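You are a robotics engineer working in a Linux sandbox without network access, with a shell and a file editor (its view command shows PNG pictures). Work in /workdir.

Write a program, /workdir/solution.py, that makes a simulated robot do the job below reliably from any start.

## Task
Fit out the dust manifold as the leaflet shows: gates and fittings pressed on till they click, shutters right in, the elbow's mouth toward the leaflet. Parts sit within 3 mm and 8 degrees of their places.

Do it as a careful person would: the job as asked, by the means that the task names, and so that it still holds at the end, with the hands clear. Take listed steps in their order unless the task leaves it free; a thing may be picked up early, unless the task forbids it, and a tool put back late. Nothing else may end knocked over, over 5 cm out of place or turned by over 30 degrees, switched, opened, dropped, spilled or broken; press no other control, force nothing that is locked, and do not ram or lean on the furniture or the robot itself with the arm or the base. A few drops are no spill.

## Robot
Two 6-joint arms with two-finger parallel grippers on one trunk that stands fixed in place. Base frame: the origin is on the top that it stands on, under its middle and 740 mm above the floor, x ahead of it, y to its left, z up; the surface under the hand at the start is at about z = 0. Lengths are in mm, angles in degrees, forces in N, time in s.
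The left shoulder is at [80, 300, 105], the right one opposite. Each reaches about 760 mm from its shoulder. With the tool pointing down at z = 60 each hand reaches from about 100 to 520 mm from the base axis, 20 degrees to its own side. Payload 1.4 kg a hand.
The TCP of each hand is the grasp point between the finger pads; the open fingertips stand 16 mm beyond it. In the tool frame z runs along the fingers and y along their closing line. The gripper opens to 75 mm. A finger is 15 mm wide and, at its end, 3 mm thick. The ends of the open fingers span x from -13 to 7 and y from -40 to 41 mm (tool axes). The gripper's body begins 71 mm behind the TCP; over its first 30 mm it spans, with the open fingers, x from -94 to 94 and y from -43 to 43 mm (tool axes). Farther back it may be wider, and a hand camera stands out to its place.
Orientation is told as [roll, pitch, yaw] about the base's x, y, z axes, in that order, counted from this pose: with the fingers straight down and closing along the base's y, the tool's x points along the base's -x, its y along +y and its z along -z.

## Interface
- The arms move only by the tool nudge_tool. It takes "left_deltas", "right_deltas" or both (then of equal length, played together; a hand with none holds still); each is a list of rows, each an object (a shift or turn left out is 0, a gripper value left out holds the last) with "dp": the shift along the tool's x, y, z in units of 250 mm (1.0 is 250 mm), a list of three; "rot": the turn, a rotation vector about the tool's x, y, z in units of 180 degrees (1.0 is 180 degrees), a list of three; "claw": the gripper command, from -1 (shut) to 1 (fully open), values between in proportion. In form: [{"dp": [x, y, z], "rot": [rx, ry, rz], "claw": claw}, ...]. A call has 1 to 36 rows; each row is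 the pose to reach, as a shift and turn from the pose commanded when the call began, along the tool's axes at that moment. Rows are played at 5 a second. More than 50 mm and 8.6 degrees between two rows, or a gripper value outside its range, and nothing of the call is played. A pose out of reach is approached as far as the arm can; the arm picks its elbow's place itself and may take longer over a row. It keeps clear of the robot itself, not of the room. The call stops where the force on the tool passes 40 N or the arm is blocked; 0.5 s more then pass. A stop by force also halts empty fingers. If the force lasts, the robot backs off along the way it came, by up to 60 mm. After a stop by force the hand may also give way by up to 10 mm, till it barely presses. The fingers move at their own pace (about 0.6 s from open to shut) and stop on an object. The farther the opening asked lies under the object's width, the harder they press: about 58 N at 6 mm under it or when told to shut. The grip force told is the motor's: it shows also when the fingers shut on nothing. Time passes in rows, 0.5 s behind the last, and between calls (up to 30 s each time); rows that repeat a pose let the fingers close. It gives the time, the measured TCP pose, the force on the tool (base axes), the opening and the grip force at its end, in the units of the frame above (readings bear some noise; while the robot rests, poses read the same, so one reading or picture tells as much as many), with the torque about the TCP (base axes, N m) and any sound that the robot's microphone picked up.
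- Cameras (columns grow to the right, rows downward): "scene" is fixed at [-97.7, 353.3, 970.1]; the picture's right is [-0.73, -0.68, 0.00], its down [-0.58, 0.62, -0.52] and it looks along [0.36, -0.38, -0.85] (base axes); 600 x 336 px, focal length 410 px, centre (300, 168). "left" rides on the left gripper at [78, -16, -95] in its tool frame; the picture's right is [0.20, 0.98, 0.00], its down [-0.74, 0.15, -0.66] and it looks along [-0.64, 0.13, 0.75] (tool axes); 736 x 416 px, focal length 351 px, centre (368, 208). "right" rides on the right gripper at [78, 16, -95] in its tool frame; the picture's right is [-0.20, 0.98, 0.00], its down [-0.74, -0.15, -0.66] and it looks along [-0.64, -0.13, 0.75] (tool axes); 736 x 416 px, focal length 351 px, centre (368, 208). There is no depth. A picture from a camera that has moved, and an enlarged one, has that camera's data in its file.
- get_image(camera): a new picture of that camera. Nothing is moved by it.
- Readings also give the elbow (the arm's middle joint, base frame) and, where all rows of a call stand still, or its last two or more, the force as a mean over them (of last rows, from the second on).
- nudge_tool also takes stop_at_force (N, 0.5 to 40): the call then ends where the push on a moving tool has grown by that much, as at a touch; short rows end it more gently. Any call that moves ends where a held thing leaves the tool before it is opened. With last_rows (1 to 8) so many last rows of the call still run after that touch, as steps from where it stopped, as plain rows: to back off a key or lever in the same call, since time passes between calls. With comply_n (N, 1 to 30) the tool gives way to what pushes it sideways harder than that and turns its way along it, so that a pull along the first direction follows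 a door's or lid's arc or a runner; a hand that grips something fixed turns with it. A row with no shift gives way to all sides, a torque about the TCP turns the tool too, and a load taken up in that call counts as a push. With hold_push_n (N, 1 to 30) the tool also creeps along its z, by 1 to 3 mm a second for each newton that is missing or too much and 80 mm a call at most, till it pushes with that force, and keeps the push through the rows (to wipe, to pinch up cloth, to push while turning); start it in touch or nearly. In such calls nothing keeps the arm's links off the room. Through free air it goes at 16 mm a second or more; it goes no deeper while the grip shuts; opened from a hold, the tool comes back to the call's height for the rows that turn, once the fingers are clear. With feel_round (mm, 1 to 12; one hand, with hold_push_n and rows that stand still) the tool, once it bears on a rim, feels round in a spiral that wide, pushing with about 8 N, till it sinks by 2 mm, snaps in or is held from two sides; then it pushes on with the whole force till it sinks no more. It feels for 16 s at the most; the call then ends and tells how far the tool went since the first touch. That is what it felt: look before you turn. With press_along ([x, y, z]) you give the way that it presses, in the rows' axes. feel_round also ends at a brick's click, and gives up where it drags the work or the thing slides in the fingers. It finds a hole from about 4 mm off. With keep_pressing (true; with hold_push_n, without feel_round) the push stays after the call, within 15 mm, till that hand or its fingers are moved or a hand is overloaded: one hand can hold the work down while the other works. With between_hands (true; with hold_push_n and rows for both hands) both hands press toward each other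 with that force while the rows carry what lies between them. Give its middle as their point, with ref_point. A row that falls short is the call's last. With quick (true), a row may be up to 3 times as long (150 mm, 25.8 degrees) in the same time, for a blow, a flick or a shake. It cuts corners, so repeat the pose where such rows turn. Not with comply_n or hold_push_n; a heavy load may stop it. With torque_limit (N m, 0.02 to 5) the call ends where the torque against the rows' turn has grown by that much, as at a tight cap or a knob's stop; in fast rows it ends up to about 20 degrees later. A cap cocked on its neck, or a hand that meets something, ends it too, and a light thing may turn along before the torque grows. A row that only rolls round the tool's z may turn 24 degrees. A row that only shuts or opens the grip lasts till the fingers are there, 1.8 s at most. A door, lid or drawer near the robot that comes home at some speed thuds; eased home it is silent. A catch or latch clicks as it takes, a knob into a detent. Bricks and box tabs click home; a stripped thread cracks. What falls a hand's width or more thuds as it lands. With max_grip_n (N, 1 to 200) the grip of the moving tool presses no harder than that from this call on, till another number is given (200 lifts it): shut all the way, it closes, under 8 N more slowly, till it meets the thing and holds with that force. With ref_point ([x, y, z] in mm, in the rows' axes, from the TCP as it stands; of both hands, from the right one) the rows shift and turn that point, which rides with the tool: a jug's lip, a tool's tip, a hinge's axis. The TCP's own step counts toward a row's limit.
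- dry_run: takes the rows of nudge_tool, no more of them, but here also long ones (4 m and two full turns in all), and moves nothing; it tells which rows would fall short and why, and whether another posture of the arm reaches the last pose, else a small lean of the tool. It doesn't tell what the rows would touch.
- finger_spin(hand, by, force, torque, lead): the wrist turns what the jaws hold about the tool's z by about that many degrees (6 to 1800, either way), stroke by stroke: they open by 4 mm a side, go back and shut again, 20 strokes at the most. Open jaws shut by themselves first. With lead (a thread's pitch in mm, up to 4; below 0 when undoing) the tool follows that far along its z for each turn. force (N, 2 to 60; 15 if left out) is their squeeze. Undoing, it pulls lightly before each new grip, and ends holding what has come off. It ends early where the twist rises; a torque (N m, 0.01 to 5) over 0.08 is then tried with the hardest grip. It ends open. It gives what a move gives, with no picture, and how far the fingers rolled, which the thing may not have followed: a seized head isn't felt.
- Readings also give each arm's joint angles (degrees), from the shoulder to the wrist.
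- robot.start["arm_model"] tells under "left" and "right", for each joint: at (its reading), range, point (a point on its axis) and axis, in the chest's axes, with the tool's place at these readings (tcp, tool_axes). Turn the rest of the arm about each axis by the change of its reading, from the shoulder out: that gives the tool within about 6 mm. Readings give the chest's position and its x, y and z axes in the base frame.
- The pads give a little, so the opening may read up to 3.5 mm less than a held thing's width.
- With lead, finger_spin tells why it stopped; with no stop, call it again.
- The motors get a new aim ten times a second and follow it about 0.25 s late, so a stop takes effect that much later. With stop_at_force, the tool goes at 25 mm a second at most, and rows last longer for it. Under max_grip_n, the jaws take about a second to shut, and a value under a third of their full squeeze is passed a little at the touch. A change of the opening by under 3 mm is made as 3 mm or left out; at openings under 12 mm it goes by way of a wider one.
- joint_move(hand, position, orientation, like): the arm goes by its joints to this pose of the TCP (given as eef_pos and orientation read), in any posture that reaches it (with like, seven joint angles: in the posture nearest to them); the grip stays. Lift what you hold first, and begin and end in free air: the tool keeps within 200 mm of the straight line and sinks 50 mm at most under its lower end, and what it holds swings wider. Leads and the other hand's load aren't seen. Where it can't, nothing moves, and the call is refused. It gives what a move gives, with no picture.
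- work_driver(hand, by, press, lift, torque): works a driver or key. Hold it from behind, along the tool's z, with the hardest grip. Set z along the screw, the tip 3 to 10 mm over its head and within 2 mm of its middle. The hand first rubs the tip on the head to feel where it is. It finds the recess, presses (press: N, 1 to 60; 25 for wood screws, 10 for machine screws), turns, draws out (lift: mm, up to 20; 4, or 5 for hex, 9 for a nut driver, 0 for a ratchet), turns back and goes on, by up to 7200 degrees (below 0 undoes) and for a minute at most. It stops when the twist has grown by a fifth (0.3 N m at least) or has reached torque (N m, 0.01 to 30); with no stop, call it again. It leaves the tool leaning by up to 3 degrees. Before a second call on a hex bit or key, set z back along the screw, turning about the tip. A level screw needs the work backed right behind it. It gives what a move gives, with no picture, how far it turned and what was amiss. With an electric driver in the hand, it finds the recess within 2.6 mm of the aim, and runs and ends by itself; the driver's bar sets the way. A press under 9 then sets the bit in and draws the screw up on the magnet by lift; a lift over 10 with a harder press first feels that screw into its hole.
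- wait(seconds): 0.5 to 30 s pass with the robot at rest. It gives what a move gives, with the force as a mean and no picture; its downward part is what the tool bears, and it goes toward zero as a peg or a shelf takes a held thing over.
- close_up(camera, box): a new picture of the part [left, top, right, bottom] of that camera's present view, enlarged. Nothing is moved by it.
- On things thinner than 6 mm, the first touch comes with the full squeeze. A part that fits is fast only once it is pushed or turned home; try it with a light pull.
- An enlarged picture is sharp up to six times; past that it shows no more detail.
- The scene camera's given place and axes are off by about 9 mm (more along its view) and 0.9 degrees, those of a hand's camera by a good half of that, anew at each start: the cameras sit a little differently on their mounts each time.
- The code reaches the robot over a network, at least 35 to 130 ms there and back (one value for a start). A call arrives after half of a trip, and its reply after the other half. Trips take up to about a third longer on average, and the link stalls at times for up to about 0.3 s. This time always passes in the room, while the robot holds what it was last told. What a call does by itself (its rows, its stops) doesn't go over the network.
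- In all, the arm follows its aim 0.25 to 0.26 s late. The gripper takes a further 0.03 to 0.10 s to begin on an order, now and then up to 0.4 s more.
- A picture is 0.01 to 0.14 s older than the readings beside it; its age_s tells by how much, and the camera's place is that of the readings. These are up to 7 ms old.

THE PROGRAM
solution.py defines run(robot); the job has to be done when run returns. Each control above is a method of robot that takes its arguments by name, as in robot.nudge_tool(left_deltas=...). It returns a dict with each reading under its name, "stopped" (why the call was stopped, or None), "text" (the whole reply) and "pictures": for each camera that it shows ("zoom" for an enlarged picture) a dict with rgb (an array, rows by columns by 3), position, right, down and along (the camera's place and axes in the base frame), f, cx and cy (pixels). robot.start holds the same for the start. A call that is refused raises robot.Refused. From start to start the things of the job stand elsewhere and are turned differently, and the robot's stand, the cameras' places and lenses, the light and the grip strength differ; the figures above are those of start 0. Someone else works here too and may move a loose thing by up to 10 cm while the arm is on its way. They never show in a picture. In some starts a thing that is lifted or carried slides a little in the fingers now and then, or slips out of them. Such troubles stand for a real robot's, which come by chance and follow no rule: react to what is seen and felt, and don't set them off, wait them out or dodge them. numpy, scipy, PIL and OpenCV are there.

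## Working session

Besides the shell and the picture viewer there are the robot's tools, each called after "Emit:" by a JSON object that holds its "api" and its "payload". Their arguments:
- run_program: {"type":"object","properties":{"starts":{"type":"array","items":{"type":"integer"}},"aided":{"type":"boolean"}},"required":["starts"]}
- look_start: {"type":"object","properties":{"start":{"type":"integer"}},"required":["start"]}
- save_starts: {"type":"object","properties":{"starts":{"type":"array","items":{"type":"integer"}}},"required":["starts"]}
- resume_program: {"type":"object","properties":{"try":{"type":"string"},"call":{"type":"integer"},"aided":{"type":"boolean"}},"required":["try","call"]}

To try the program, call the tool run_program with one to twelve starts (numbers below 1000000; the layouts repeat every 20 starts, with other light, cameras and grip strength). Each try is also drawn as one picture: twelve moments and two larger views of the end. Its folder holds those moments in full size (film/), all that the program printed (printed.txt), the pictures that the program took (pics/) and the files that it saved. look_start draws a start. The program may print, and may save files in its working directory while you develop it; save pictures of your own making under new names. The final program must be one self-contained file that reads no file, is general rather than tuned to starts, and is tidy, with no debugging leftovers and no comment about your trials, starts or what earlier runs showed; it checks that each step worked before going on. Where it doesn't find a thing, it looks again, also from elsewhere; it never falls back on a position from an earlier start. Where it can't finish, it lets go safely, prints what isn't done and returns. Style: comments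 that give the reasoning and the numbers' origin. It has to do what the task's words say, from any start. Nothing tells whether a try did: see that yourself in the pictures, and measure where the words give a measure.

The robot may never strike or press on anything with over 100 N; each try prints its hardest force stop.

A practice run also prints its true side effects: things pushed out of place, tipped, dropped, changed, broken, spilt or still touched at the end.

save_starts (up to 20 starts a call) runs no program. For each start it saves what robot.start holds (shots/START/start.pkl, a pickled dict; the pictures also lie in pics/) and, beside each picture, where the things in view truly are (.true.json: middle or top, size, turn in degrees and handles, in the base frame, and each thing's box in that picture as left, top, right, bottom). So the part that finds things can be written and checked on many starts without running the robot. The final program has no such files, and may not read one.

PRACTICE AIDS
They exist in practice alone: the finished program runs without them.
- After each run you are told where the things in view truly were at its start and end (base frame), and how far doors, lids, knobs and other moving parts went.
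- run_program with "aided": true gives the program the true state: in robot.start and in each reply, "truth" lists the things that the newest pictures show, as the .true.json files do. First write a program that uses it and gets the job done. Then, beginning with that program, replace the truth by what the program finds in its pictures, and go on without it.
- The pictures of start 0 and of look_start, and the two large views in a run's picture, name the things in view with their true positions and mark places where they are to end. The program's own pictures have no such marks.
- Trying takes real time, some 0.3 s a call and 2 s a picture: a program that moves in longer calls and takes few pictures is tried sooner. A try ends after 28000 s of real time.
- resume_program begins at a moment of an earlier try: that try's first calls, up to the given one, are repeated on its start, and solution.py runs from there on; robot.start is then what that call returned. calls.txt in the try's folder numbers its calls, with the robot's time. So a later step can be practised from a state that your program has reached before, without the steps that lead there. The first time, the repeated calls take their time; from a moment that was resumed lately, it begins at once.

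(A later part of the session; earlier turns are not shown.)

```bash
cd /workdir && cat s/80_plan.py s/85_work.py
```

```text
# ---------------------------------------------------------------------------------------------
# Planning the grips. Few parts lie so that one arm can take them straight to their place: most are
# first put down nearer, turned or stood up, and gripped anew, by either arm.

BACK, HOVER = 55.0, 32.0        # mm from which the fingers come at a part, and a part comes at its place
SHUTTER_IN = shift(-49.5, 0, SLOT - 2)          # a shutter's seat in its gate, as the leaflet's top view has it
SHUTTER_WAY = 56.5                              # from its tip at the slot's mouth to its seat


class Move:
    """One grip: the arm takes the part with it to the target, which is a port's seat or a pose on the table."""

    def __init__(self, part, arm, choice, target, release, port_colour, cost):
        self.part, self.arm, self.choice, self.target, self.port, self.cost = part, arm, choice, target, port_colour, cost
        self.grip, self.width = part.kind.grip[choice % len(part.kind.grip)], part.kind.width[choice % len(part.kind.grip)]
        self.release = release          # the part's pose when the fingers open


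class Planner(Scout):
    def gate_at(self, colour):
        return next(part for part in self.parts if part.kind.name == 'gate' and part.colour == colour)

    def seat_for(self, part, colour):
        """Where a part belongs at this port, in the manifold's frame."""
        gate = port(colour) @ shift(0, 0, RING - GATE_BODY[0])
        if part.kind.name == 'gate':
            return gate
        return self.gate_at(colour).seat @ SHUTTER_IN if part.kind.name == 'shutter' else gate @ shift(0, 0, GATE_BODY[1])

    def goals(self, part):
        taken = [other.port for other in self.parts if other.kind is part.kind]
        turns = range(-90, 91, 15) if part.kind.is_round else [0]
        return [(colour, self.manifold @ self.seat_for(part, colour) @ rz(a)) for colour in part.ports if colour not in taken
                for a in turns]

    def free_places(self, part, count=450):
        """Places on the open table in front of the manifold, drawn at random and turned at random."""
        x, y, yaw = self.random.uniform((-330, -400, -180), (-115, 480, 180), (6 * count, 3)).T
        places = self.manifold @ shift(x, y, 0) @ rz(yaw)
        room = clearance(self.fixed_ground() + self.part_solids([part]), np.c_[places[:, :3, 3] + (0, 0, 15), np.full(len(x), 45)])
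        return places[(room > 22) & (places[:, 0, 3] > 150)][:count]

    def strain(self, arm, tools):
        """A cost for each tool pose: small in an easy posture, growing near the joints' stops, infinite beyond."""
        q = joint_angles(arm.side, tools)
        margin = arm.margin(q)
        twisted = np.maximum(np.abs(q[..., 4]) - 35, 0) / 30 + np.maximum(np.abs(q[..., 5]) - 85, 0) / 40
        stretched = np.maximum(52 - q[..., 2], 0) / 14
        return np.where(margin > 3, 2.5 / np.maximum(margin - 1, 2) + twisted ** 2 + stretched ** 2, np.inf)

    def grip_costs(self, poses, grips, allowed, leaving):
        """For each pose, arm and grip, the cost of the worst posture at the grip and at the ends of its straight ways."""
        costs = np.full((len(poses), 2, len(grips)), np.inf)
        for k, (arm, allowed) in enumerate(zip(self.arms, np.broadcast_to(allowed, (2, len(grips))))):
            tools = poses[:, None] @ grips[allowed]
            cost = self.strain(arm, tools)
            i, j = np.nonzero(np.isfinite(cost))
            for end in (tools[i, j] @ shift(0, 0, -BACK), shift(*leaving) @ tools[i, j]):
                cost[i, j] = np.maximum(cost[i, j], self.strain(arm, end))
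            costs[:, k, allowed] = cost + 1
        return costs.reshape(len(poses), 2 * len(grips))

    def room_for(self, arm, tool, width, leaving, without):
        """The least clearance while the open hand comes at a grip, and while it takes the part away."""
        tools = np.r_[tool @ shift(0, 0, -np.array([0, 12, 30, BACK])), shift(*np.outer(leaving, (0.5, 1))) @ tool]
        qs, hand, other = joint_angles(arm.side, tools), gripper_balls(arm.side, opening_for(width)), arm.partner
        # The robot keeps clear of itself by its readings, and gives the other arm's shoulder 10 mm more.
        as_read = carried(tool_pose(arm.side, qs - arm.offset), hand)
        allowed = clearance(arm_solids(other.side, home(other) - other.offset)[0][-1:], as_read).min() - 10
        return min(allowed, self.gaps(arm, qs, hand, self.solids(arm, without, parked=True), floor=-60).min())

    def parking_place(self, arm):
        """A free place where the arm can put its load down again as it lay, however it has slid in the fingers."""
        part, grip = arm.part, inv(arm.grip)
        places = self.free_places(part) @ part.kind.rests[part.kind.rest_of(part.pose)]
        costs = self.grip_costs(places, grip[None], True, HOVER * UP)[:, self.arms.index(arm)]
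        costs += norm(places[:, :3, 3] - arm.tool[:3, 3]) / 300
        for i in np.argsort(costs)[:30]:
            if np.isfinite(costs[i]) and self.room_for(arm, places[i] @ grip, arm.opening, HOVER * UP, [part]) > 8:
                return places[i]
        raise Setback(f'no place is found to put the {part} down')

    def plan(self, part):
        """The first move of the cheapest series of up to five grips that takes a part to its place, or None."""
        kind, goals, rest = part.kind, self.goals(part), part.kind.rest_of(part.pose)
        count, up = len(kind.grip), HOVER * UP
        out = -(SHUTTER_WAY + 15) * self.manifold[:3, 0] if kind.name == 'shutter' else up
        # The nodes are where it lies, places to put it down as it lies or more nearly upright, and its seats.
        righter = [i for i, R in enumerate(kind.rests) if R[2, 2] > kind.rests[rest][2, 2] + 0.1]
        groups = [(part.pose[None], kind.grip, kind.can_take[rest], up),
                  (self.free_places(part) @ kind.rests[rest], kind.grip, kind.can_take[rest], up)]
        groups += [(self.free_places(part, 60 if i else 450) @ kind.rests[i], kind.tipped[i] @ kind.grip, kind.can_put[i], up) for i in righter]
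        groups += [(np.array([pose for _, pose in goals]), kind.grip, kind.fits, out)]
        poses, costs = np.concatenate([g[0] for g in groups]), np.concatenate([self.grip_costs(*g) for g in groups])
        group = np.repeat(np.arange(len(groups)), [len(g[0]) for g in groups])
        is_seat = group == len(groups) - 1
        # A grip that leaves the part tipped is not there once it has settled, and none takes it from a seat.
        gone = np.array([np.abs(g[1] - kind.grip).max((1, 2)) > 1e-6 for g in groups])[group] | is_seat[:, None]
        no_taking = np.tile(np.where(gone, np.inf, 3 * kind.scraping), 2)
        # With a lean of 24 degrees the camera sees the joint best; with more, a hard press swings the part in the pads.
        swinging = np.maximum(kind.lean - 26, 0) / 9 * (kind.name != 'shutter')
        costs[is_seat] += np.tile(((kind.lean - 24) / 20) ** 2 + swinging ** 2, 2)
        for failed in part.failed:
            costs[0, failed] += 3
        checked = set()
        for _ in range(600):
            # onward[n][node, grip]: the cost from putting the part there with that grip, with n more grips to come.
            taking, onward = costs + no_taking, [np.where(is_seat[:, None], costs, np.inf)]
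            for _ in range(4):
                further = (taking + onward[-1].min(0)).min(1, keepdims=True)
                further[0] = np.inf
                onward.append(costs + further)
            totals = [(taking[0] + each.min(0)).min() for each in onward]
            if not np.isfinite(min(totals)):
                return None
            node, series = 0, []
            for each in onward[int(np.argmin(totals))::-1]:
                grip = int(np.argmin(taking[node] + each.min(0)))
                series += [(node, grip), (int(np.argmin(each[:, grip])), grip)]
                node = series[-1][0]
            colour = goals[node - len(poses)][0]
            # Clearance is slow to reckon, so it is added only to the grips that come up as the best.
            fresh = [step for step in series if step not in checked]
            if not fresh:
                node, grip = series[1]
                release = poses[node] @ groups[group[node]][1][grip % count] @ inv(kind.grip[grip % count])
                return Move(part, self.arms[grip // count], grip, poses[node], release, colour if is_seat[node] else None, min(totals))
            for node, grip in fresh:
                checked.add((node, grip))
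                _, grips, _, leaving = groups[group[node]]
                without = [part] + self.at_port(colour) * int(is_seat[node])
                room = self.room_for(self.arms[grip // count], poses[node] @ grips[grip % count], kind.width[grip % count], leaving, without)
                costs[node, grip] += np.inf if room < 2.5 else max(0, (5 if is_seat[node] else 12) - room) / 5
                if room < 2.5:
                    break
        return None


def make_stages(kinds):
    """The leaflet's steps, in their order: the gates, the shutters, and the fittings on the gates."""
    fittings = ('elbow', 'black'), ('reducer', 'grey'), ('cuff', 'orange'), ('cap', 'white')
    return [[Part(kinds['gate'], colour, [colour]) for colour in PORTS],
            [Part(kinds['shutter'], 'steel', PORTS) for _ in PORTS],
            [Part(kinds[name], colour, [where]) for (name, colour), where in zip(fittings, PORTS)]]


# ---------------------------------------------------------------------------------------------
# Taking parts, putting them down, and fitting them.

PUSHES = (12, 19, 25, 31, 36, 41)               # N; a push fit takes up to 25, and the joints' friction some 10 more
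SLIDES = (1.5, 3, 4.5)                          # N; a shutter runs lightly, and a harder push levers its gate off
# Between the pads a part can slide along the tool's x and z and turn about its y; little else.
GRIP_DOUBT = (2.5, 1, 2.5, 1.5, 3, 1.5)
GRIP_SHIFTS = lattice(range(-10, 11), 0, range(-5, 15))
GRIP_TURNS = shift(0, 0, 8) @ ry(np.arange(-42, 43, 2)) @ shift(0, 0, -8)
SEAT_DOUBT, SEAT_SHIFTS = (3, 3, 3, 0.3, 0.3, 1), lattice(*[np.arange(-9, 9.1, 1.2)] * 3)


class Worker(Planner):
    def __init__(self, arms, parts):
        super().__init__(arms, parts)
        self.collar = Mesh(collar_skin())

    def reach(self, arm, tool):
        q = joint_angles(arm.side, tool)
        if arm.margin(q) < 0 or self.gaps(arm, q, hand_balls(arm), self.solids(arm))[0] < -1 or not self.go(arm, q):
            raise Setback(f'the {arm.name} arm finds no way')

    def refind(self, arm, part, doubt):
        """Fit a loose part anew from close by. The arm may be a centimetre off there, and the part may have been moved."""
        view, mesh, guesses = arm.look(), part.kind.mesh, [part.pose]
        for _, colour, fit in self.sight_parts(arm, view):
            step = between(part.pose, fit.pose, mesh.middle)[:3]
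            if colour == part.colour and norm(step) < 25:
                turned = lookalike(part.kind, fit.pose, part.pose, 25, 30) is None
                guesses.append(fit.pose if turned else shift(*step) @ part.pose)
        fits = [best_fit(view, mesh, guess, (doubt, doubt, doubt, 1.5, 1.5, doubt), (doubt / 2,) + FINE) for guess in guesses]
        fits.append(close_fit(view, mesh, part.pose, (3, 3, 3, 1.5, 1.5, 3), (), lattice(*[np.linspace(-2, 2, 21) * doubt] * 3)))
        fit = max(fits, key=lambda f: f.support)
        dbg(f'[{view.n}] refind {part}', between(part.pose, fit.pose, part.kind.mesh.middle), f'{fit.outline:.2f} {fit.score:.2f} {fit.count}', [round(f.support) for f in fits])
        show(view, 'refind', [(part.kind.mesh, fit.pose)])
        if fit.quality < POOR or not is_alike(part.kind, fit.pose, part.pose, 40, 30):
            part.forget()
            self.notice(arm, view)
            raise Setback(f'the {part} is not where it was')
        part.pose = fit.pose

    def grasp(self, move):
        arm, part = move.arm, move.part
        self.go_home(arm.partner)
        arm.set_opening(opening_for(move.width))
        self.reach(arm, part.pose @ move.grip @ shift(0, 0, -BACK))
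        self.refind(arm, part, 8)
        arm.way_out = -BACK * arm.tool[:3, 2]
        arm.glide(part.pose @ move.grip @ shift(0, 0, -14), pace=5)
        self.refind(arm, part, 3)
        tool = part.pose @ move.grip
        if arm.settle(tool, -12 * tool[:3, 2], 1.6, tries=3) > 8:
            raise Setback(f'the fingers do not get round the {part}')
        arm.part, arm.grip, arm.way_out = part, inv(arm.tool) @ part.pose, HOVER * UP
        arm.squeeze(GENTLE)
        dbg('  width', arm.opening, move.width, 'grip off', between(arm.grip, inv(move.grip), part.kind.mesh.middle))
        if not -5 < arm.opening - move.width < 3:
            self.let_go(arm, max(move.width, arm.opening))
            part.forget()
            raise Setback(f'the fingers missed the {part}')
        arm.grip = shift(0, -apply(arm.grip, apply(move.grip, (0, 0, 8)))[1], 0) @ arm.grip

    def lift(self, arm):
        arm.glide(shift(0, 0, HOVER) @ arm.tool, learn=False)
        arm.way_out = None
        self.measure_grip(arm)

    def measure_grip(self, arm, view=None, others=()):
        """Find the held part's pose in the hand, for it may have slid. The fit is made in the tool's frame."""
        mesh, tool = arm.part.kind.mesh, arm.tool
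        if arm.opening < EMPTY:
            raise Setback(f'the {arm.part} has slipped out of the fingers')
        view = copy.copy(view or arm.look(apply(tool @ arm.grip, mesh.middle), 60))
        view.pose = arm.mount
        fit = close_fit(view, mesh, arm.grip, GRIP_DOUBT, [(m, inv(tool) @ pose) for m, pose in others], GRIP_SHIFTS, GRIP_TURNS)
        dbg(f'[{view.n}] in hand', between(arm.grip, fit.pose, mesh.middle), f'{fit.outline:.2f} {fit.score:.2f} {fit.count} {fit.support:.0f}', arm.opening)
        show(view, 'hand', [(mesh, tool @ fit.pose)] + list(others))
        if fit.quality < POOR:
            raise Setback(f'the {arm.part} cannot be made out in the hand')
        arm.grip = fit.pose

    def let_go(self, arm, width):
        arm.relax()
        arm.set_opening(opening_for(width))
        arm.part, arm.way_out = None, -BACK * arm.tool[:3, 2]
        self.withdraw(arm)

    def withdraw(self, arm):
        """Take the way out; where that leaves the arm's reach or meets something, go part of it and rise."""
        hand, solids = gripper_balls(arm.side, arm.opening), self.solids(arm, self.parts)
        least = min(self.gaps(arm, arm.q, hand, solids)[0], 3) - 1
        for share, rise in ((1, 0), (0.7, 0), (0.7, 20), (0.4, 0), (0.4, 30), (0, 40), (0, 20)):
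            steps = np.outer((0.25, 0.5, 0.75, 1), share * arm.way_out + rise * UP)
            qs = joint_angles(arm.side, shift(*steps.T) @ arm.tool)
            if arm.margin(qs).min() > -1 and self.gaps(arm, qs, hand, solids).min() > least:
                arm.follow(list(qs), pace=15, learn=False)
                break
        arm.way_out = None

    def put_down(self, arm, release, target):
        """Lower the held part by feel till the table takes it, for the table's height is known only to a centimetre."""
        part = arm.part
        self.reach(arm, shift(0, 0, HOVER) @ release @ inv(arm.grip))
        tool, arm.way_out = release @ inv(arm.grip), HOVER * UP
        arm.glide(shift(0, 0, 14) @ tool, pace=5)
        for height in (4, -3, -9, -15, -21):
            arm.glide(shift(0, 0, height) @ tool, pace=3, learn=False)
            if arm.tool[2, 3] - tool[2, 3] > height + 4.5:
                break
        dbg('  put down', height, between(tool, arm.tool), 'lag', arm.lag, arm.force)
        part.pose = shift(*(arm.tool - tool)[:3, 3]) @ target
        self.let_go(arm, arm.opening)
        self.refind(arm, part, 8)

    def set_aside(self, move):
        arm = move.arm
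        self.reach(arm, shift(0, 0, HOVER) @ move.release @ inv(arm.grip))
        self.measure_grip(arm)
        if self.strain(arm, move.release @ inv(arm.grip)) > self.strain(arm, move.release @ move.grip) + 3:
            raise Setback(f'the {move.part} has slid too far in the fingers')
        turned_over = move.part.pose[2, :3] @ move.target[2, :3] < 0.9
        self.put_down(arm, move.release, move.target)
        if turned_over:
            move.part.doubt_facing()

    def sight_joint(self, move, seat, spot):
        """Measure the held part and its seat in one picture of a spot in the seat's frame. Gives the seat's pose."""
        arm, part, gate = move.arm, move.part, self.gate_at(move.port)
        mesh, host = (self.collar, port(move.port)) if part is gate else (gate.kind.mesh, gate.seat)
        inside = inv(self.manifold @ host) @ move.target
        view, host = arm.look(apply(seat, spot), 60), seat @ inv(inside)
        self.measure_grip(arm, view, [(mesh, host)])
        fit = close_fit(view, mesh, host, SEAT_DOUBT, [(part.kind.mesh, arm.tool @ arm.grip)], SEAT_SHIFTS)
        dbg(f'[{view.n}] host', between(host, fit.pose), f'{fit.outline:.2f} {fit.score:.2f} {fit.count}')
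        show(view, 'joint', [(mesh, fit.pose), (part.kind.mesh, arm.tool @ arm.grip)])
        if fit.quality < POOR or norm(between(fit.pose @ inside, move.target)[:3]) > 16:
            raise Setback(f'the seat of the {part} cannot be made out')
        dbg('   part from seat', euler(inv(fit.pose @ inside) @ arm.tool @ arm.grip))
        return fit.pose @ inside

    def lead_in(self, move, out, depth, tip, enough, beyond, force):
        """Start the held part into its seat, by enough mm at least. Gives the seat's pose.

        In the part's frame, it comes from the side out, and its tip has to go in by depth. It is
        sent beyond mm past the mouth; if it sticks there, it is swayed under that light force.
        """
        arm, seat, spot = move.arm, move.target, np.add(tip, (depth + 8) * out)

        def tool(short):
            return seat @ shift(*(short * out)) @ inv(arm.grip)

        def off():
            return between(np.eye(4), inv(seat) @ arm.tool @ arm.grip, tip)

        def entered():
            dbg('  entered', off(), 'F', arm.force, 'lag', arm.lag)
            return off()[:3] @ out < depth - enough and norm(np.cross(off()[:3], out)) < 3.2

        self.reach(arm, tool(depth + 20))
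        seat = self.sight_joint(move, seat, spot)
        # Pads that are over 7 mm beside the line of the push cock the part.
        beside = norm(np.cross(between(move.grip, inv(arm.grip), (0, 0, 8))[:3], out))
        if beside > 7 or self.room_for(arm, tool(0), move.width, (depth + 15) * seat[:3, :3] @ out, self.at_port(move.port)) < 0:
            raise Setback(f'the {move.part} has slid too far in the fingers')
        arm.glide(tool(depth + 10), pace=3)
        arm.squeeze(FIRM)
        for _ in range(7):
            back = 12 * seat[:3, :3] @ out
            arm.settle(tool(depth + 4.5), back, 0.9, apply(arm.grip, tip))
            seat = self.sight_joint(move, seat, spot)
            if norm(np.cross(off()[:3], out)) < 1.6 and norm(off()[3:]) < 3.5:
                arm.way_out = (depth + 12) * unit(back)
                arm.run_up(tool(depth), back, beyond)
                if not entered():
                    arm.press(tool(depth - 6), -force * unit(back), sway=1.5)
                if entered():
                    return seat
        raise Setback(f'the {move.part} does not go into its seat')

    def press_on(self, move):
        arm, part = move.arm, move.part
        depth = GATE_BODY[0] if part.kind.name == 'gate' else GATE_TOP - GATE_BODY[1]
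        seat = self.lead_in(move, UP, depth, (0, 0, 0), enough=5, beyond=14, force=5)
        for force in PUSHES:
            arm.press(seat @ inv(arm.grip), -force * UP)
            dbg('  pressed', force, euler(inv(seat) @ arm.tool @ arm.grip), 'F', arm.force, 'lag', arm.lag, arm.sounds)
            if 'snap' in arm.sounds:
                return
            if force > PUSHES[0] and (inv(seat) @ arm.tool @ arm.grip)[2, 3] > 8:
                break
        arm.relax()
        if 'snap' not in arm.sounds:
            raise Setback(f'the {part} did not click')

    def press_again(self, arm):
        """Press on a part that has sprung loose in its seat. It may be the one under it that has, so all pushes are made."""
        arm.squeeze(FIRM)
        tool = arm.tool
        for force in PUSHES[:-1]:
            arm.press(shift(0, 0, -4) @ tool, -force * UP)
            dbg('  pressed again', force, between(tool, arm.tool), 'F', arm.force, arm.sounds)

    def slide(self, arm, tool, way):
        """Push a shutter along its way till the tool is at this pose. Tells by how many mm it stays short.

        The command never runs far ahead, so that the push stays light; where the tip catches, it is swayed free.
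        """
        stalls = 0
        for _ in range(14):
            stage = max(0, between(arm.tool, tool)[:3] @ way - (5 if stalls else 16))
            arm.press(shift(*(-stage * way)) @ tool, SLIDES[max(stalls - 1, 0)] * way, sway=1.2 * bool(stalls))
            short = between(arm.tool, tool)[:3] @ way
            dbg('  pushed', round(stage), stalls, between(tool, arm.tool), 'F', arm.force, 'lag', arm.lag, arm.sounds)
            stalls = stalls + 1 if short - stage > 4 else 0
            if short < 4 or stalls > len(SLIDES):
                break
        return short

    def slide_in(self, move):
        """Once it is half in, a shutter stays when it is let go, and can be pushed the rest of its way."""
        seat = self.lead_in(move, np.array([-1.0, 0, 0]), SHUTTER_WAY, (76, 0, 2), enough=8, beyond=9, force=2.5)
        if self.slide(move.arm, seat @ inv(move.arm.grip), seat[:3, 0]) > 35:
            raise Setback('a shutter jams')

    def carry_out(self, move):
        arm, part = move.arm, move.part
        dbg(f'== {move.part} {move.arm.name} lean {move.part.kind.lean[move.choice % len(move.part.kind.grip)]} width {move.width} to', move.port, euler(move.target), 'from', euler(part.pose))
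        self.grasp(move)
        arm.sounds = ''
        if move.port and is_alike(part.kind, part.pose, move.target, 14, 10):
            self.press_again(arm)
        else:
            self.lift(arm)
            if move.port is None:
                return self.set_aside(move)
            self.slide_in(move) if part.kind.name == 'shutter' else self.press_on(move)
        part.move, part.seat = move, self.seat_for(part, move.port)
        self.let_go(arm, move.width)

    def heed_pop(self, arm):
        """A pop tells that something has come off at the port next to the hand. The topmost part there counts as loose again."""
        if arm.heard_pop_at is not None:
            colour = min(PORTS, key=lambda colour: norm((self.manifold @ port(colour))[:3, 3] - arm.heard_pop_at))
            arm.heard_pop_at = None
            for part in [part for part in self.at_port(colour) if part.kind.name != 'shutter'][-1:]:
                print(f'The {part} has come off.')
                part.pose, part.seat = self.pose_of(part), None

    def review(self, shutter):
        """Look down on a shutter in its gate. Tells by how many mm it is short of right in."""
        gate, seat = self.gate_at(shutter.port), self.pose_of(shutter)
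        handle, there = apply(seat, (12, 0, 12)), self.at_port(shutter.port)
        eye = handle + (-90, 0, 190)
        arm = self.visit(handle, [gate, shutter], lambda eyes: 1 - norm(eyes - eye) / 400, (170, 330), 85, 45)
        if arm is None:
            raise Setback('no way is found to look at the shutters')
        view = arm.look(handle + (10, 0, 0), 62)
        others = [(part.kind.mesh, self.pose_of(part)) for part in there if part is not gate]
        host = close_fit(view, gate.kind.mesh, self.pose_of(gate), SEAT_DOUBT, others, SEAT_SHIFTS)
        seat, others = host.pose @ SHUTTER_IN, [(gate.kind.mesh, host.pose)]
        fit = close_fit(view, shutter.kind.mesh, seat, (3, 0.5, 0.3, 0.3, 0.3, 0.7), others, np.outer(np.arange(-45, 1), seat[:3, 0]))
        dbg(f'[{view.n}] review', shutter.port, between(self.pose_of(gate), host.pose), f'{host.quality:.2f}', euler(inv(seat) @ fit.pose), f'{fit.quality:.2f}')
        show(view, 'review', [(gate.kind.mesh, host.pose), (shutter.kind.mesh, fit.pose)])
        if min(host.quality, fit.quality) < POOR:
            raise Setback(f'the shutter in the {gate} cannot be made out')
        return -(inv(seat) @ fit.pose)[0, 3]

    def push_home(self, shutter, short):
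        """Push a shutter in with the shut fingers, held as for gripping it but behind its handle."""
        arm, seat = shutter.move.arm, self.pose_of(shutter)
        behind, touching = (seat @ shift(-back, 0, 0) @ shutter.move.grip for back in (short + 28, 14))
        self.go_home(arm.partner)
        arm.set_opening(SHUT)
        self.reach(arm, shift(0, 0, 25) @ behind)
        arm.way_out = -25 * seat[:3, 0] + 15 * UP
        arm.glide(behind, pace=5)
        self.slide(arm, touching, seat[:3, 0])
        arm.press(touching, SLIDES[1] * seat[:3, 0])
        arm.relax()
        self.withdraw(arm)

    def recover(self, arm):
        """Get an arm free, empty and under exact command, wherever a setback left it."""
        if arm.aim is not None and arm.way_out is not None:
            arm.relax()
            self.withdraw(arm)
        for attempt in range(6):
            if arm.aim is None:
                # Toward home lies away from the joints' stops, the trunk and the other arm.
                homeward = unit(jacobian(arm.side, arm.q, arm.tool[:3, 3])[:3] @ (home(arm) - arm.q))
                astray = 20 * UP + (15 + 5 * attempt) * homeward + self.random.normal(0, 3 * attempt, 3)
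                arm.shove(astray if arm.way_out is None else arm.way_out)
                arm.way_out = None
            if not arm.adrift or arm.anchor(arm.q) or arm.aim is not None:
                break
        else:
            raise Setback(f'the {arm.name} arm is stuck')
        part = arm.part
        if part is not None and arm.opening < EMPTY:
            part.pose, arm.part = arm.tool @ arm.grip, None
            part.forget()
        elif part is not None:
            place = self.parking_place(arm)
            self.put_down(arm, place, place)
```

```bash
cd /workdir && cat s/90_run.py s/35_things.py s/47_parts.py
```

```text
# ---------------------------------------------------------------------------------------------
# The job.

MOST_STEPS, MOST_SETBACKS = 90, 20      # it takes some 35 steps; the rest is room for setbacks
RIGHT_IN = 1.5                          # mm that a shutter may seem short: half of what the task allows


def advance(worker, todo):
    """Take one step toward fitting these parts: find what is missing, then look for a gate's slot or make the cheapest move."""
    missing = [part for part in worker.loose() if part.pose is None]
    if missing:
        worker.search(missing)
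        for part in missing:
            part.upset |= part.pose is None
    known = [part for part in todo if part.pose is not None]
    for part in known:
        if not part.facing_known:
            return worker.inspect(part)
    move = min(filter(None, map(worker.plan, known)), key=lambda move: move.cost, default=None)
    if move is None:
        for part in known:
            part.forget()
        raise Setback('no way is found to take the ' + ' or the '.join(map(str, todo)))
    try:
        worker.carry_out(move)
    except Setback:
        move.part.failed.append(move.choice)
        raise


def work(worker, stages, unchecked):
    """Do the stages in their order. unchecked lists the shutters to look at before the last stage, and again after it."""
    setbacks = 0
    for _ in range(MOST_STEPS):
        try:
            for arm in worker.arms:
                worker.recover(arm)
                worker.heed_pop(arm)
            checkpoint(worker, 'step')
            gates, shutters, fittings = ([part for part in stage if not part.fitted] for stage in stages)
            if worker.leaflet is ANY_LEAFLET:
                worker.calibrate()
            elif gates or shutters or (fittings and len(unchecked) <= len(PORTS)):
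                advance(worker, gates or shutters or fittings)
            elif unchecked:
                shutter = next(part for part in stages[1] if part.port == unchecked[0])
                short = worker.review(shutter)
                if short > RIGHT_IN:
                    worker.push_home(shutter, short)
                else:
                    unchecked.pop(0)
            else:
                return
        except Setback as setback:
            print(f'Setback: {setback}.')
            dbg(f'[{worker.arms[0].robot.n}] SETBACK', setback)
            setbacks += 1
            if setbacks > MOST_SETBACKS:
                raise Hopeless('there were too many setbacks')


def stand_down(worker):
    """Put down whatever is held, and take both hands clear of the work."""
    for arm in worker.arms:
        for _ in range(3):
            try:
                worker.recover(arm)
                worker.go_home(arm)
                break
            except Setback as setback:
                print(f'Setback: {setback}.')


def run(robot):
    arms, stages = [Arm(robot, name) for name in ('left', 'right')], make_stages(make_kinds())
    worker, unchecked = Worker(arms, sum(stages, [])), list(PORTS * 2)
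    try:
        for arm in arms:
            arm.wake(home(arm))
        work(worker, stages, unchecked)
    except (Hopeless, Setback) as trouble:
        print(f'Giving up: {trouble}.')
    stand_down(worker)
    loose = [str(part) for part in worker.parts if not part.fitted]
    undone = [f'{loose.count(name)} {name} not fitted' for name in dict.fromkeys(loose)]
    undone += [f'the shutter at the {colour} port was not seen to be right in' for colour in PORTS if colour in unchecked]
    print('Not done: ' + '; '.join(undone) + '.' if undone else 'The manifold is fitted out.')
# ---------------------------------------------------------------------------------------------
# The things of the job. Their sizes were measured in close-up pictures. Each part's frame has z
# up and x toward the leaflet when the part is fitted, and its origin at the part's foot.

PORTS = ('red', 'yellow', 'green', 'blue')      # from the robot's left to its right
PITCH, DECK, RING = 90.0, 56.5, 15.8            # between ports; the manifold's top; a port's collar
GATE_BODY, GATE_TOP, SLOT = (15.1, 31.9), 49.25, 23.3
CHAMFER = 1.2
UPRIGHT = np.eye(4)


def rim(inner, outer, z):
    return [(outer, z - CHAMFER), (outer - CHAMFER, z), (inner + CHAMFER, z), (inner, z - CHAMFER)]


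def socket(depth):
    """The profile of a fitting's foot, from its inner roof round to its outer wall."""
    return [(0, depth), (20.4, depth), (20.4, CHAMFER), (20.4 + CHAMFER, 0), (24.5 - CHAMFER, 0), (24.5, CHAMFER)]


def port(colour):
    return shift(0, (1.5 - PORTS.index(colour)) * PITCH, DECK)


def collar_skin():
    return lathe([(24.7, 0)] + rim(19.7, 24.7, RING) + [(19.7, 1.8)])


def manifold_mesh():
    mesh = Mesh(block(-42, 42, -185, 185, 10, DECK), block(-58.4, 58.4, -185, 185, 2, 10),
                *[moved(port(colour), collar_skin()) for colour in PORTS])
    mesh.middle = np.array([0, 0, DECK])
    return mesh


def gate_mesh():
    def ring(x, half_width, z0, z1):
        return [(x, -half_width, z0), (x, half_width, z0), (x, half_width, z1), (x, -half_width, z1)]
    throat = (23.4, SLOT - 2.4, SLOT + 2.4)
    body = loft([ring(-18, *throat), ring(-28.6, *throat), ring(-30, 24.6, SLOT - 3.75, SLOT + 3.75),
                 ring(-30, 28, *GATE_BODY), ring(30, 28, *GATE_BODY)], caps=True)
    upper = [(20.05, GATE_BODY[1])] + rim(16, 20.05, GATE_TOP) + [(16, GATE_BODY[1])]
    lower = [(16, GATE_BODY[0])] + [(r, -z) for r, z in rim(16, 20.05, 0)[::-1]] + [(20.05, GATE_BODY[0])]
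    return Mesh(body, lathe(upper), lathe(lower))


ELBOW_BEND, ELBOW_AXIS, ELBOW_MOUTH = 30.6, 52.0, 44.1


def elbow_bend(degrees):
    return shift(ELBOW_BEND, 0, ELBOW_AXIS - ELBOW_BEND) @ ry(degrees) @ shift(-ELBOW_BEND, 0, 0)


def elbow_mesh():
    mouth = shift(ELBOW_MOUTH, 0, ELBOW_AXIS) @ ry(90)
    rings = [circle(22.5, 20, 32)] + [apply(elbow_bend(a), circle(22.5, 0, 32)) for a in np.linspace(0, 90, 11)]
    rings += [apply(mouth, circle(r, z, 32)) for r, z in ((22.5, -0.8), (21.7, 0), (18.8, 0), (18, -0.8), (18, -7.5), (0, -7.5))]
    return Mesh(lathe(socket(18) + [(24.5, 18.8), (23.3, 20), (22.5, 20)]), loft(rings))


def grips(width, centre, turns, leans, frame=np.eye(4), tips=None, past=8, fits=False):
    """Tool poses in a part's frame: (pose, width of what is gripped, lean, fit to put the part in by).

    The fingers close along y turned by each of turns, and lean from straight down toward x. Their
    tips reach so far past the centre, which is raised, if tips is given, till they end at that height.
    """
    found = []
    for lean in leans:
        s, c = np.sin(np.radians(lean)), np.cos(np.radians(lean))
        z = centre[2] if tips is None else tips + past * c + max(8 * s, -3 * s)
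        found += [(frame @ shift(centre[0], centre[1], z) @ rz(a) @ ry(-lean) @ DOWN @ shift(1, 0, past - 16), width, lean, fits)
                  for a in turns]
    return found


class Kind:
    """One kind of part: how it looks, what room it takes, how it can lie, and how it can be gripped.

    It is laid out in one of its rests, and a fall may leave it in one of its upsets too. Its
    lookalikes are turns of it that only a close look tells apart.
    """

    def __init__(self, name, mesh, solids, rests, holds, upsets=(), lookalikes=(UPRIGHT,), is_round=False, rock=12):
        self.name, self.mesh, self.solids, self.is_round, self.lookalikes = name, mesh, solids, is_round, np.array(lookalikes)
        self.laid_out, self.upsets = [self.on_table(R) for R in rests], [self.on_table(R) for R in upsets]
        self.rests = []
        for turned, R in itertools.product(lookalikes, self.laid_out + self.upsets):
            if all((R @ turned)[2, :3] @ rest[2, :3] < 0.99 for rest in self.rests):
                self.rests.append(self.on_table(R @ turned))
        spaced = np.unique(np.floor(mesh.at / 9), axis=0, return_index=True)[1]
        self.balls = np.c_[mesh.at[spaced], np.zeros(len(spaced))]
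        holds = [hold for hold in holds if self.can_reach(*hold[:2])]
        self.grip, self.width, self.lean, self.fits = (np.array(column) for column in zip(*holds))
        self.hands = np.array([[carried(grip, gripper_balls(side, opening_for(width))) for grip, width, _, _ in holds] for side in (1, -1)])
        self.scraping = (self.hands[0, ..., 2].min(1) < 1) & (self.grip[:, 2, 2] < -0.68)      # the fingertips are on the table
        # A hand that has turned a part over would lie too flat to reach the table. So it lets go with the
        # part tipped on its rim by rock degrees, well short of its balance, and the part settles by itself.
        self.tipped = [np.array([self.tip(rest, (rest @ grip)[:3, 2], rock) for grip in self.grip]) for rest in self.rests]
        self.can_take = [self.over_table(rest, UPRIGHT) for rest in range(len(self.rests))]
        self.can_put = [self.over_table(rest, tipped) for rest, tipped in enumerate(self.tipped)]

    def on_table(self, R):
        """The part's pose when it is turned by R and put on the table with its middle over the origin."""
        x, y, _ = apply(R, self.mesh.middle)
        return shift(-x, -y, -apply(R, self.mesh.corners)[:, 2].min()) @ R

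    def tip(self, rest, fingers, degrees):
        """The change of a part's pose that steepens fingers which lie flatter than 43 degrees."""
        if fingers[2] < -0.68:
            return UPRIGHT
        way = unit(fingers * (1, 1, 0))
        tipping, corners = np.r_[0, 0, 0, -way[1], way[0], 0] * degrees, apply(rest, self.mesh.corners)
        rim = corners[np.argmin(apply(twist(tipping, np.zeros(3)), corners)[:, 2])]
        return inv(rest) @ shift(0, 0, -rim[2]) @ twist(tipping, rim) @ rest

    def over_table(self, rest, tipped):
        """For each arm and grip, whether the fingers close about level and the hand stays off the table."""
        heights = apply(self.rests[rest] @ tipped, self.hands[..., :3])[..., 2] - self.hands[..., 3] - 8 * (self.hands[..., 3] > 0)
        level = np.abs(self.grip[:, :3, 1] @ self.rests[rest][2, :3]) < 0.45
        return level & (heights.min(2) > np.where(self.scraping & (rest == 0), -3, 3))

    def rest_of(self, pose):
        return int(np.argmax([rest[2, :3] @ pose[2, :3] for rest in self.rests]))

    def can_reach(self, grip, width):
        """Whether the open fingers get to a grip, and can shut there, without meeting the part elsewhere."""
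        way = grip @ shift(0, 0, -np.array([0, 10, 25, 45]))
        return (clearance(self.solids, carried(way, gripper_balls(1, opening_for(width)))).min() > 1
                and clearance(self.solids, carried(grip, gripper_balls(1, width))).min() > -1.5)


def opening_for(width):
    return min(75.0, width + 20)


ALL_ROUND, SQUARE = range(0, 360, 15), (0, 90, 180, 270)


def both_ways(*leans):
    return sorted({way * lean for lean in leans for way in (1, -1)})


def either_way_up(height):
    return [UPRIGHT, shift(0, 0, height) @ rx(180) @ shift(0, 0, -height)]


def make_kinds():
    leans, over = (-40, -32, -22, -12, 0, 12, 22, 30, 37, 45), both_ways(*range(50, 180, 8))
    collar = grips(49, (0, 0, 0), ALL_ROUND, leans, tips=4.5, fits=True)
    body = (0, 0, np.mean(GATE_BODY))
    gate = Kind('gate', gate_mesh(), [box(-30, 30, -28, 28, *GATE_BODY), drum(20, 0, GATE_TOP)], [UPRIGHT],
                grips(56, (0, 0, 0), [0], leans, tips=12, fits=True)
                + grips(40, (0, 0, 0), ALL_ROUND, leans, tips=GATE_BODY[1] + 2.5)
                + grips(56, body, (0, 180), over + both_ways(10, 26, 42)) + grips(60, body, (90, 270), over + both_ways(10, 26, 42)),
                upsets=[ry(56.5), rx(62), ry(90), rx(90)], lookalikes=[rz(a) @ way for way in either_way_up(body[2]) for a in SQUARE])
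    # A shutter on its back is stood on its tip till it leans over, and falls flat; its balance is at 86 degrees.
    shutter = Kind('shutter', Mesh(block(0, 76, -23, 23, 0, 4), block(0, 12, -12.8, 12.8, 4, 20)),
                   [box(0, 76, -23, 23, 0, 4), box(0, 12, -12.8, 12.8, 4, 20)], [UPRIGHT],
                   grips(25.6, (6, 0, 0), [0], leans, tips=9, fits=True) + grips(25.6, (6, 0, 0), [180], leans, tips=9)
                   + grips(12, (6, 0, 0), (90, 270), leans, tips=8) + grips(46, (42, 0, 0), (0, 180), (-22, -10, 0, 10, 22), tips=-1)
                   + grips(46, (19, 0, 2), (0, 180), both_ways(*range(118, 180, 4)), past=5), upsets=[ry(166)], rock=72)
    cap = Kind('cap', Mesh(lathe(socket(18) + [(24.5, 22.8), (23.3, 24), (0, 24)])), [drum(24.5, 0, 24)], [UPRIGHT],
               collar + grips(49, (0, 0, 14), (0, 180), over, past=4) + grips(49, (0, 0, 9), (0, 180), over, past=4),
               upsets=[ry(90)], lookalikes=either_way_up(12), is_round=True, rock=18)
    ribs = [(r, z + rise) for z in np.arange(25.5, 50, 6) for r, rise in ((22, -1.6), (23.7, -0.8), (23.7, 0.8), (22, 1.6))]
    cuff_profile = [(18.2, 18)] + socket(18)[1:] + [(24.5, 18.8), (23.3, 20), (22, 20)] + ribs + rim(18.2, 22, 54) + [(18.2, 18)]
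    cuff = Kind('cuff', Mesh(lathe(cuff_profile, 32)), [drum(24.5, 0, 20), drum(23.4, 0, 54)], [UPRIGHT],
                collar + grips(47, (0, 0, 42), range(0, 360, 30), leans)
                + grips(47, (0, 0, 36), (0, 180), over) + grips(49, (0, 0, 12), (0, 180), over),
                upsets=[ry(91)], lookalikes=either_way_up(27), is_round=True, rock=18)
    reducer_profile = socket(18) + [(24.5, 20), (14, 42.4), (14, 62), (11, 62), (11, 42), (0, 42)]
    # Askew by the cone's 25 degrees, one pad lies flat on the cone and the other takes the foot's rim.
    askew = [hold for way in (25, -25) for roll in (-17, -9, 0, 9, 17) for hold in
             grips(53, (0, 0, 0), [0], (135, 142, 146, 150), frame=shift(0, 0, 13) @ rz(roll) @ rx(way), past=3)]
    reducer = Kind('reducer', Mesh(lathe(reducer_profile)), [drum(24.5, 0, 22), drum(22, 22, 29), drum(18.5, 29, 37), drum(14, 37, 62)],
                   [UPRIGHT, ry(104)],
                   collar + grips(28, (0, 0, 53), (0, 180), both_ways(58, 66, 74, 82, 92, 104, 120, 135, 150), past=6)
                   + grips(49, (0, 0, 11), (-20, 0, 20, 160, 180, 200), both_ways(56, 65, 77, 90, 104, 120, 135, 143, 150, 157), past=5)
                   + grips(62, (0, 31, 0), (0, 180), both_ways(0, 15, 30, 42, 50), frame=rz(-90) @ rx(90), past=4) + askew,
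                   is_round=True, rock=22)
    leg = shift(0, 0, ELBOW_AXIS) @ ry(90)
    elbow_solids = [drum(24.5, 0, 20)] + placed(leg, [drum(22.5, 28, ELBOW_MOUTH)])
    for a in range(9, 90, 18):
        elbow_solids += placed(elbow_bend(a), [drum(22.5, -7, 7)])
    sideways = both_ways(52, 56, 60, 64, 68, 76, 88, 99, 110, 122, 133, 143)
    elbow = Kind('elbow', elbow_mesh(), elbow_solids, [UPRIGHT, rx(-99) @ rz(-11), rx(99) @ rz(11)],
                 grips(49, (0, 0, 0), (-30, -15, 0, 15, 30, 180), leans, tips=4.5, fits=True)
                 + grips(66.2, (11, 0, 33), (90, 270), sideways) + grips(49, (0, 0, 9), (90, 270), sideways)
                 + grips(45, (0, 0, 36), (90, 270), sideways, frame=leg))
    return {kind.name: kind for kind in (gate, shutter, cap, cuff, reducer, elbow)}


# ---------------------------------------------------------------------------------------------
# Finding loose parts: first by colour and shape, then by their edges.

class Tints:
    """A view's colours as logarithms, counted from the table's; that cancels the light and the colour cast."""

    def __init__(self, view, table):
        r, g, b = cv2.split(np.log(view.image + 6))
        layers = np.dstack([(r + g + b) / 3, r - g, b - g])
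        self.light, red, blue = cv2.split(layers - np.median(view.lookup(layers, table), axis=0))
        # The wood is yellowish, so all that is white, grey or black comes out about 0.2 bluer.
        plain = (np.abs(blue - red - 0.235) < 0.165) & (blue > -0.02)
        self.masks = {'red': (red > 0.35) & (blue > -0.25), 'orange': (red > 0.35) & (blue < -0.33),
                      'yellow': (np.abs(red - 0.12) < 0.23) & (blue < -0.35), 'green': (red < -0.2) & (blue < -0.08),
                      'blue': (blue - red > 0.42) & (blue > 0.25), 'white': plain, 'steel': plain, 'grey': plain,
                      'black': (plain & (self.light < -0.3)) | ((np.hypot(red, blue) < 0.3) & (self.light < -0.8))}


LIGHTNESS = {'black': (-3, -0.5), 'grey': (-0.95, 0.15), 'white': (-0.3, 2), 'steel': (-0.7, 2)}     # against the table
CELL = 2.5                                      # mm; shapes are compared at this grain


def seeds(view, mask):
    """Pixels that lie deep inside patches of the mask, at least a part's width apart."""
    mask = cv2.morphologyEx(mask.astype(np.uint8), cv2.MORPH_CLOSE, np.ones((5, 5), np.uint8))
    depth, found = cv2.distanceTransform(mask, cv2.DIST_L2, 3), []
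    for _ in range(16):
        _, deepest, _, uv = cv2.minMaxLoc(depth)
        if deepest < 5:
            break
        point = view.on_level(np.array([uv], float), 20)[0]
        scale = view.f / max(apply(inv(view.pose), point)[2], 60)
        cv2.circle(depth, uv, int(max(42 * scale, deepest)), 0, -1)
        if 8 < deepest / scale < 48:
            found.append(np.array(uv, float))
    return found


def shape_matches(view, evidence, uv, kind, rests):
    """(overlap, pose) for each way that the kind can lie in these rests near this pixel, the best first.

    evidence is 1 where the picture has the part's colour, -1 where it hasn't, and 0 where that is unknown.
    """
    step = CELL * view.f / apply(inv(view.pose), view.on_level(uv[None], 20)[0])[2]
    patch = cv2.warpAffine(cv2.GaussianBlur(evidence, (0, 0), step / 2.5), np.c_[np.eye(2) * step, uv - 44 * step], (89, 89),
                           flags=cv2.INTER_LINEAR | cv2.WARP_INVERSE_MAP)
    found = []
    for rest in rests:
        height = apply(rest, kind.mesh.middle)[2]
        x, y, _ = view.on_level(uv[None], height)[0]
        for yaw in [0] if kind.is_round and abs(rest[2, 2]) > 0.99 else range(0, 360, 12):
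            cells = np.round((view.project(apply(shift(x, y, 0) @ rz(yaw) @ rest, kind.mesh.at)) - uv) / step) + 31
            shape = np.zeros((63, 63), np.uint8)
            shape[tuple(np.clip(cells, 0, 62).astype(int).T[::-1])] = 1
            shape = cv2.morphologyEx(shape, cv2.MORPH_CLOSE, np.ones((3, 3), np.uint8))
            shape = cv2.dilate(shape, np.ones((3, 3), np.uint8))
            cv2.drawContours(shape, cv2.findContours(shape, cv2.RETR_EXTERNAL, cv2.CHAIN_APPROX_NONE)[0], -1, 1, -1)
            inside = cv2.erode(shape, np.ones((5, 5), np.uint8))
            fringe = cv2.morphologyEx(shape, cv2.MORPH_GRADIENT, np.ones((3, 3), np.uint8))
            kernel = (inside / max(inside.sum(), 1) - fringe / max(fringe.sum(), 1)).astype(np.float32) / 2
            _, overlap, _, at = cv2.minMaxLoc(cv2.matchTemplate(patch, kernel, cv2.TM_CCORR))
            there = view.on_level((uv + (np.array(at) - 13) * step)[None], height)[0]
            found.append((overlap, shift(there[0], there[1], 0) @ rz(yaw) @ rest))
    return sorted(found, key=lambda match: -match[0])


def is_alike(kind, A, B, mm, degrees):
    """Whether two poses of a part are nearly the same; a round part may be turned about its axis."""
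    change = between(A, B, kind.mesh.middle)
    angle = np.degrees(np.arccos(np.clip(A[:3, 2] @ B[:3, 2], -1, 1))) if kind.is_round else norm(change[3:])
    return norm(change[:3]) < mm and angle < degrees


def lookalike(kind, A, B, mm, degrees):
    """Pose A or one of its lookalikes, whichever is nearly B; None if none is."""
    return next((P for P in A @ kind.lookalikes if is_alike(kind, P, B, mm, degrees)), None)


def identify(view, tints, evidence, uv, kind, colour, rests):
    """The best fit of this kind of part near the pixel, with its merit; None if nothing like it is there."""
    matches, guesses = shape_matches(view, evidence, uv, kind, rests), []
    for overlap, pose in matches:
        if overlap > max(0.5, matches[0][0] - 0.15) and not any(is_alike(kind, pose, other, 99, 40) for _, other in guesses):
            guesses.append((overlap, pose))
    best, (darkest, lightest) = None, LIGHTNESS.get(colour, (-9, 9))
    for overlap, pose in guesses[:5]:
        corners = view.project(apply(pose, kind.mesh.corners))
        spots = corners + np.linspace(0.3, 1, 8)[:, None, None] * (corners.mean(0) - corners)
        if darkest < np.percentile(view.lookup(tints.light, spots), 60) < lightest:
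            fit = best_fit(view, kind.mesh, pose, (5, 5, 2.5, 1.2, 1.2, 10), (3, 2, 1.3, 0.9, 0.6, 0.45), hops=1)
            fit.merit = 2 * overlap * fit.quality
            if fit.count and (best is None or fit.merit > best.merit):
                best = fit
    return best


def slot_lines(view, pose):
    """The contrast of level lines on a gate's side at -x, or None where the view doesn't show that side well."""
    z, y = np.meshgrid(np.arange(SLOT - 6, SLOT + 6, 0.25), np.arange(-20.0, 21))
    uv = view.project(apply(pose, np.c_[np.full(y.size, -30), y.ravel(), z.ravel()])).reshape(y.shape + (2,))
    shown = view.shows(uv).all(1)
    if shown.sum() < 15 or unit(apply(inv(pose), view.pose[:3, 3]) - (-30, 0, SLOT))[0] > -0.4:
        return None
    profile = np.log(cv2.remap(view.image, uv[shown].astype(np.float32), None, cv2.INTER_LINEAR).max(2).mean(0) + 6)
    return np.ptp(profile - np.polyval(np.polyfit(z[0], profile, 1), z[0]))
```

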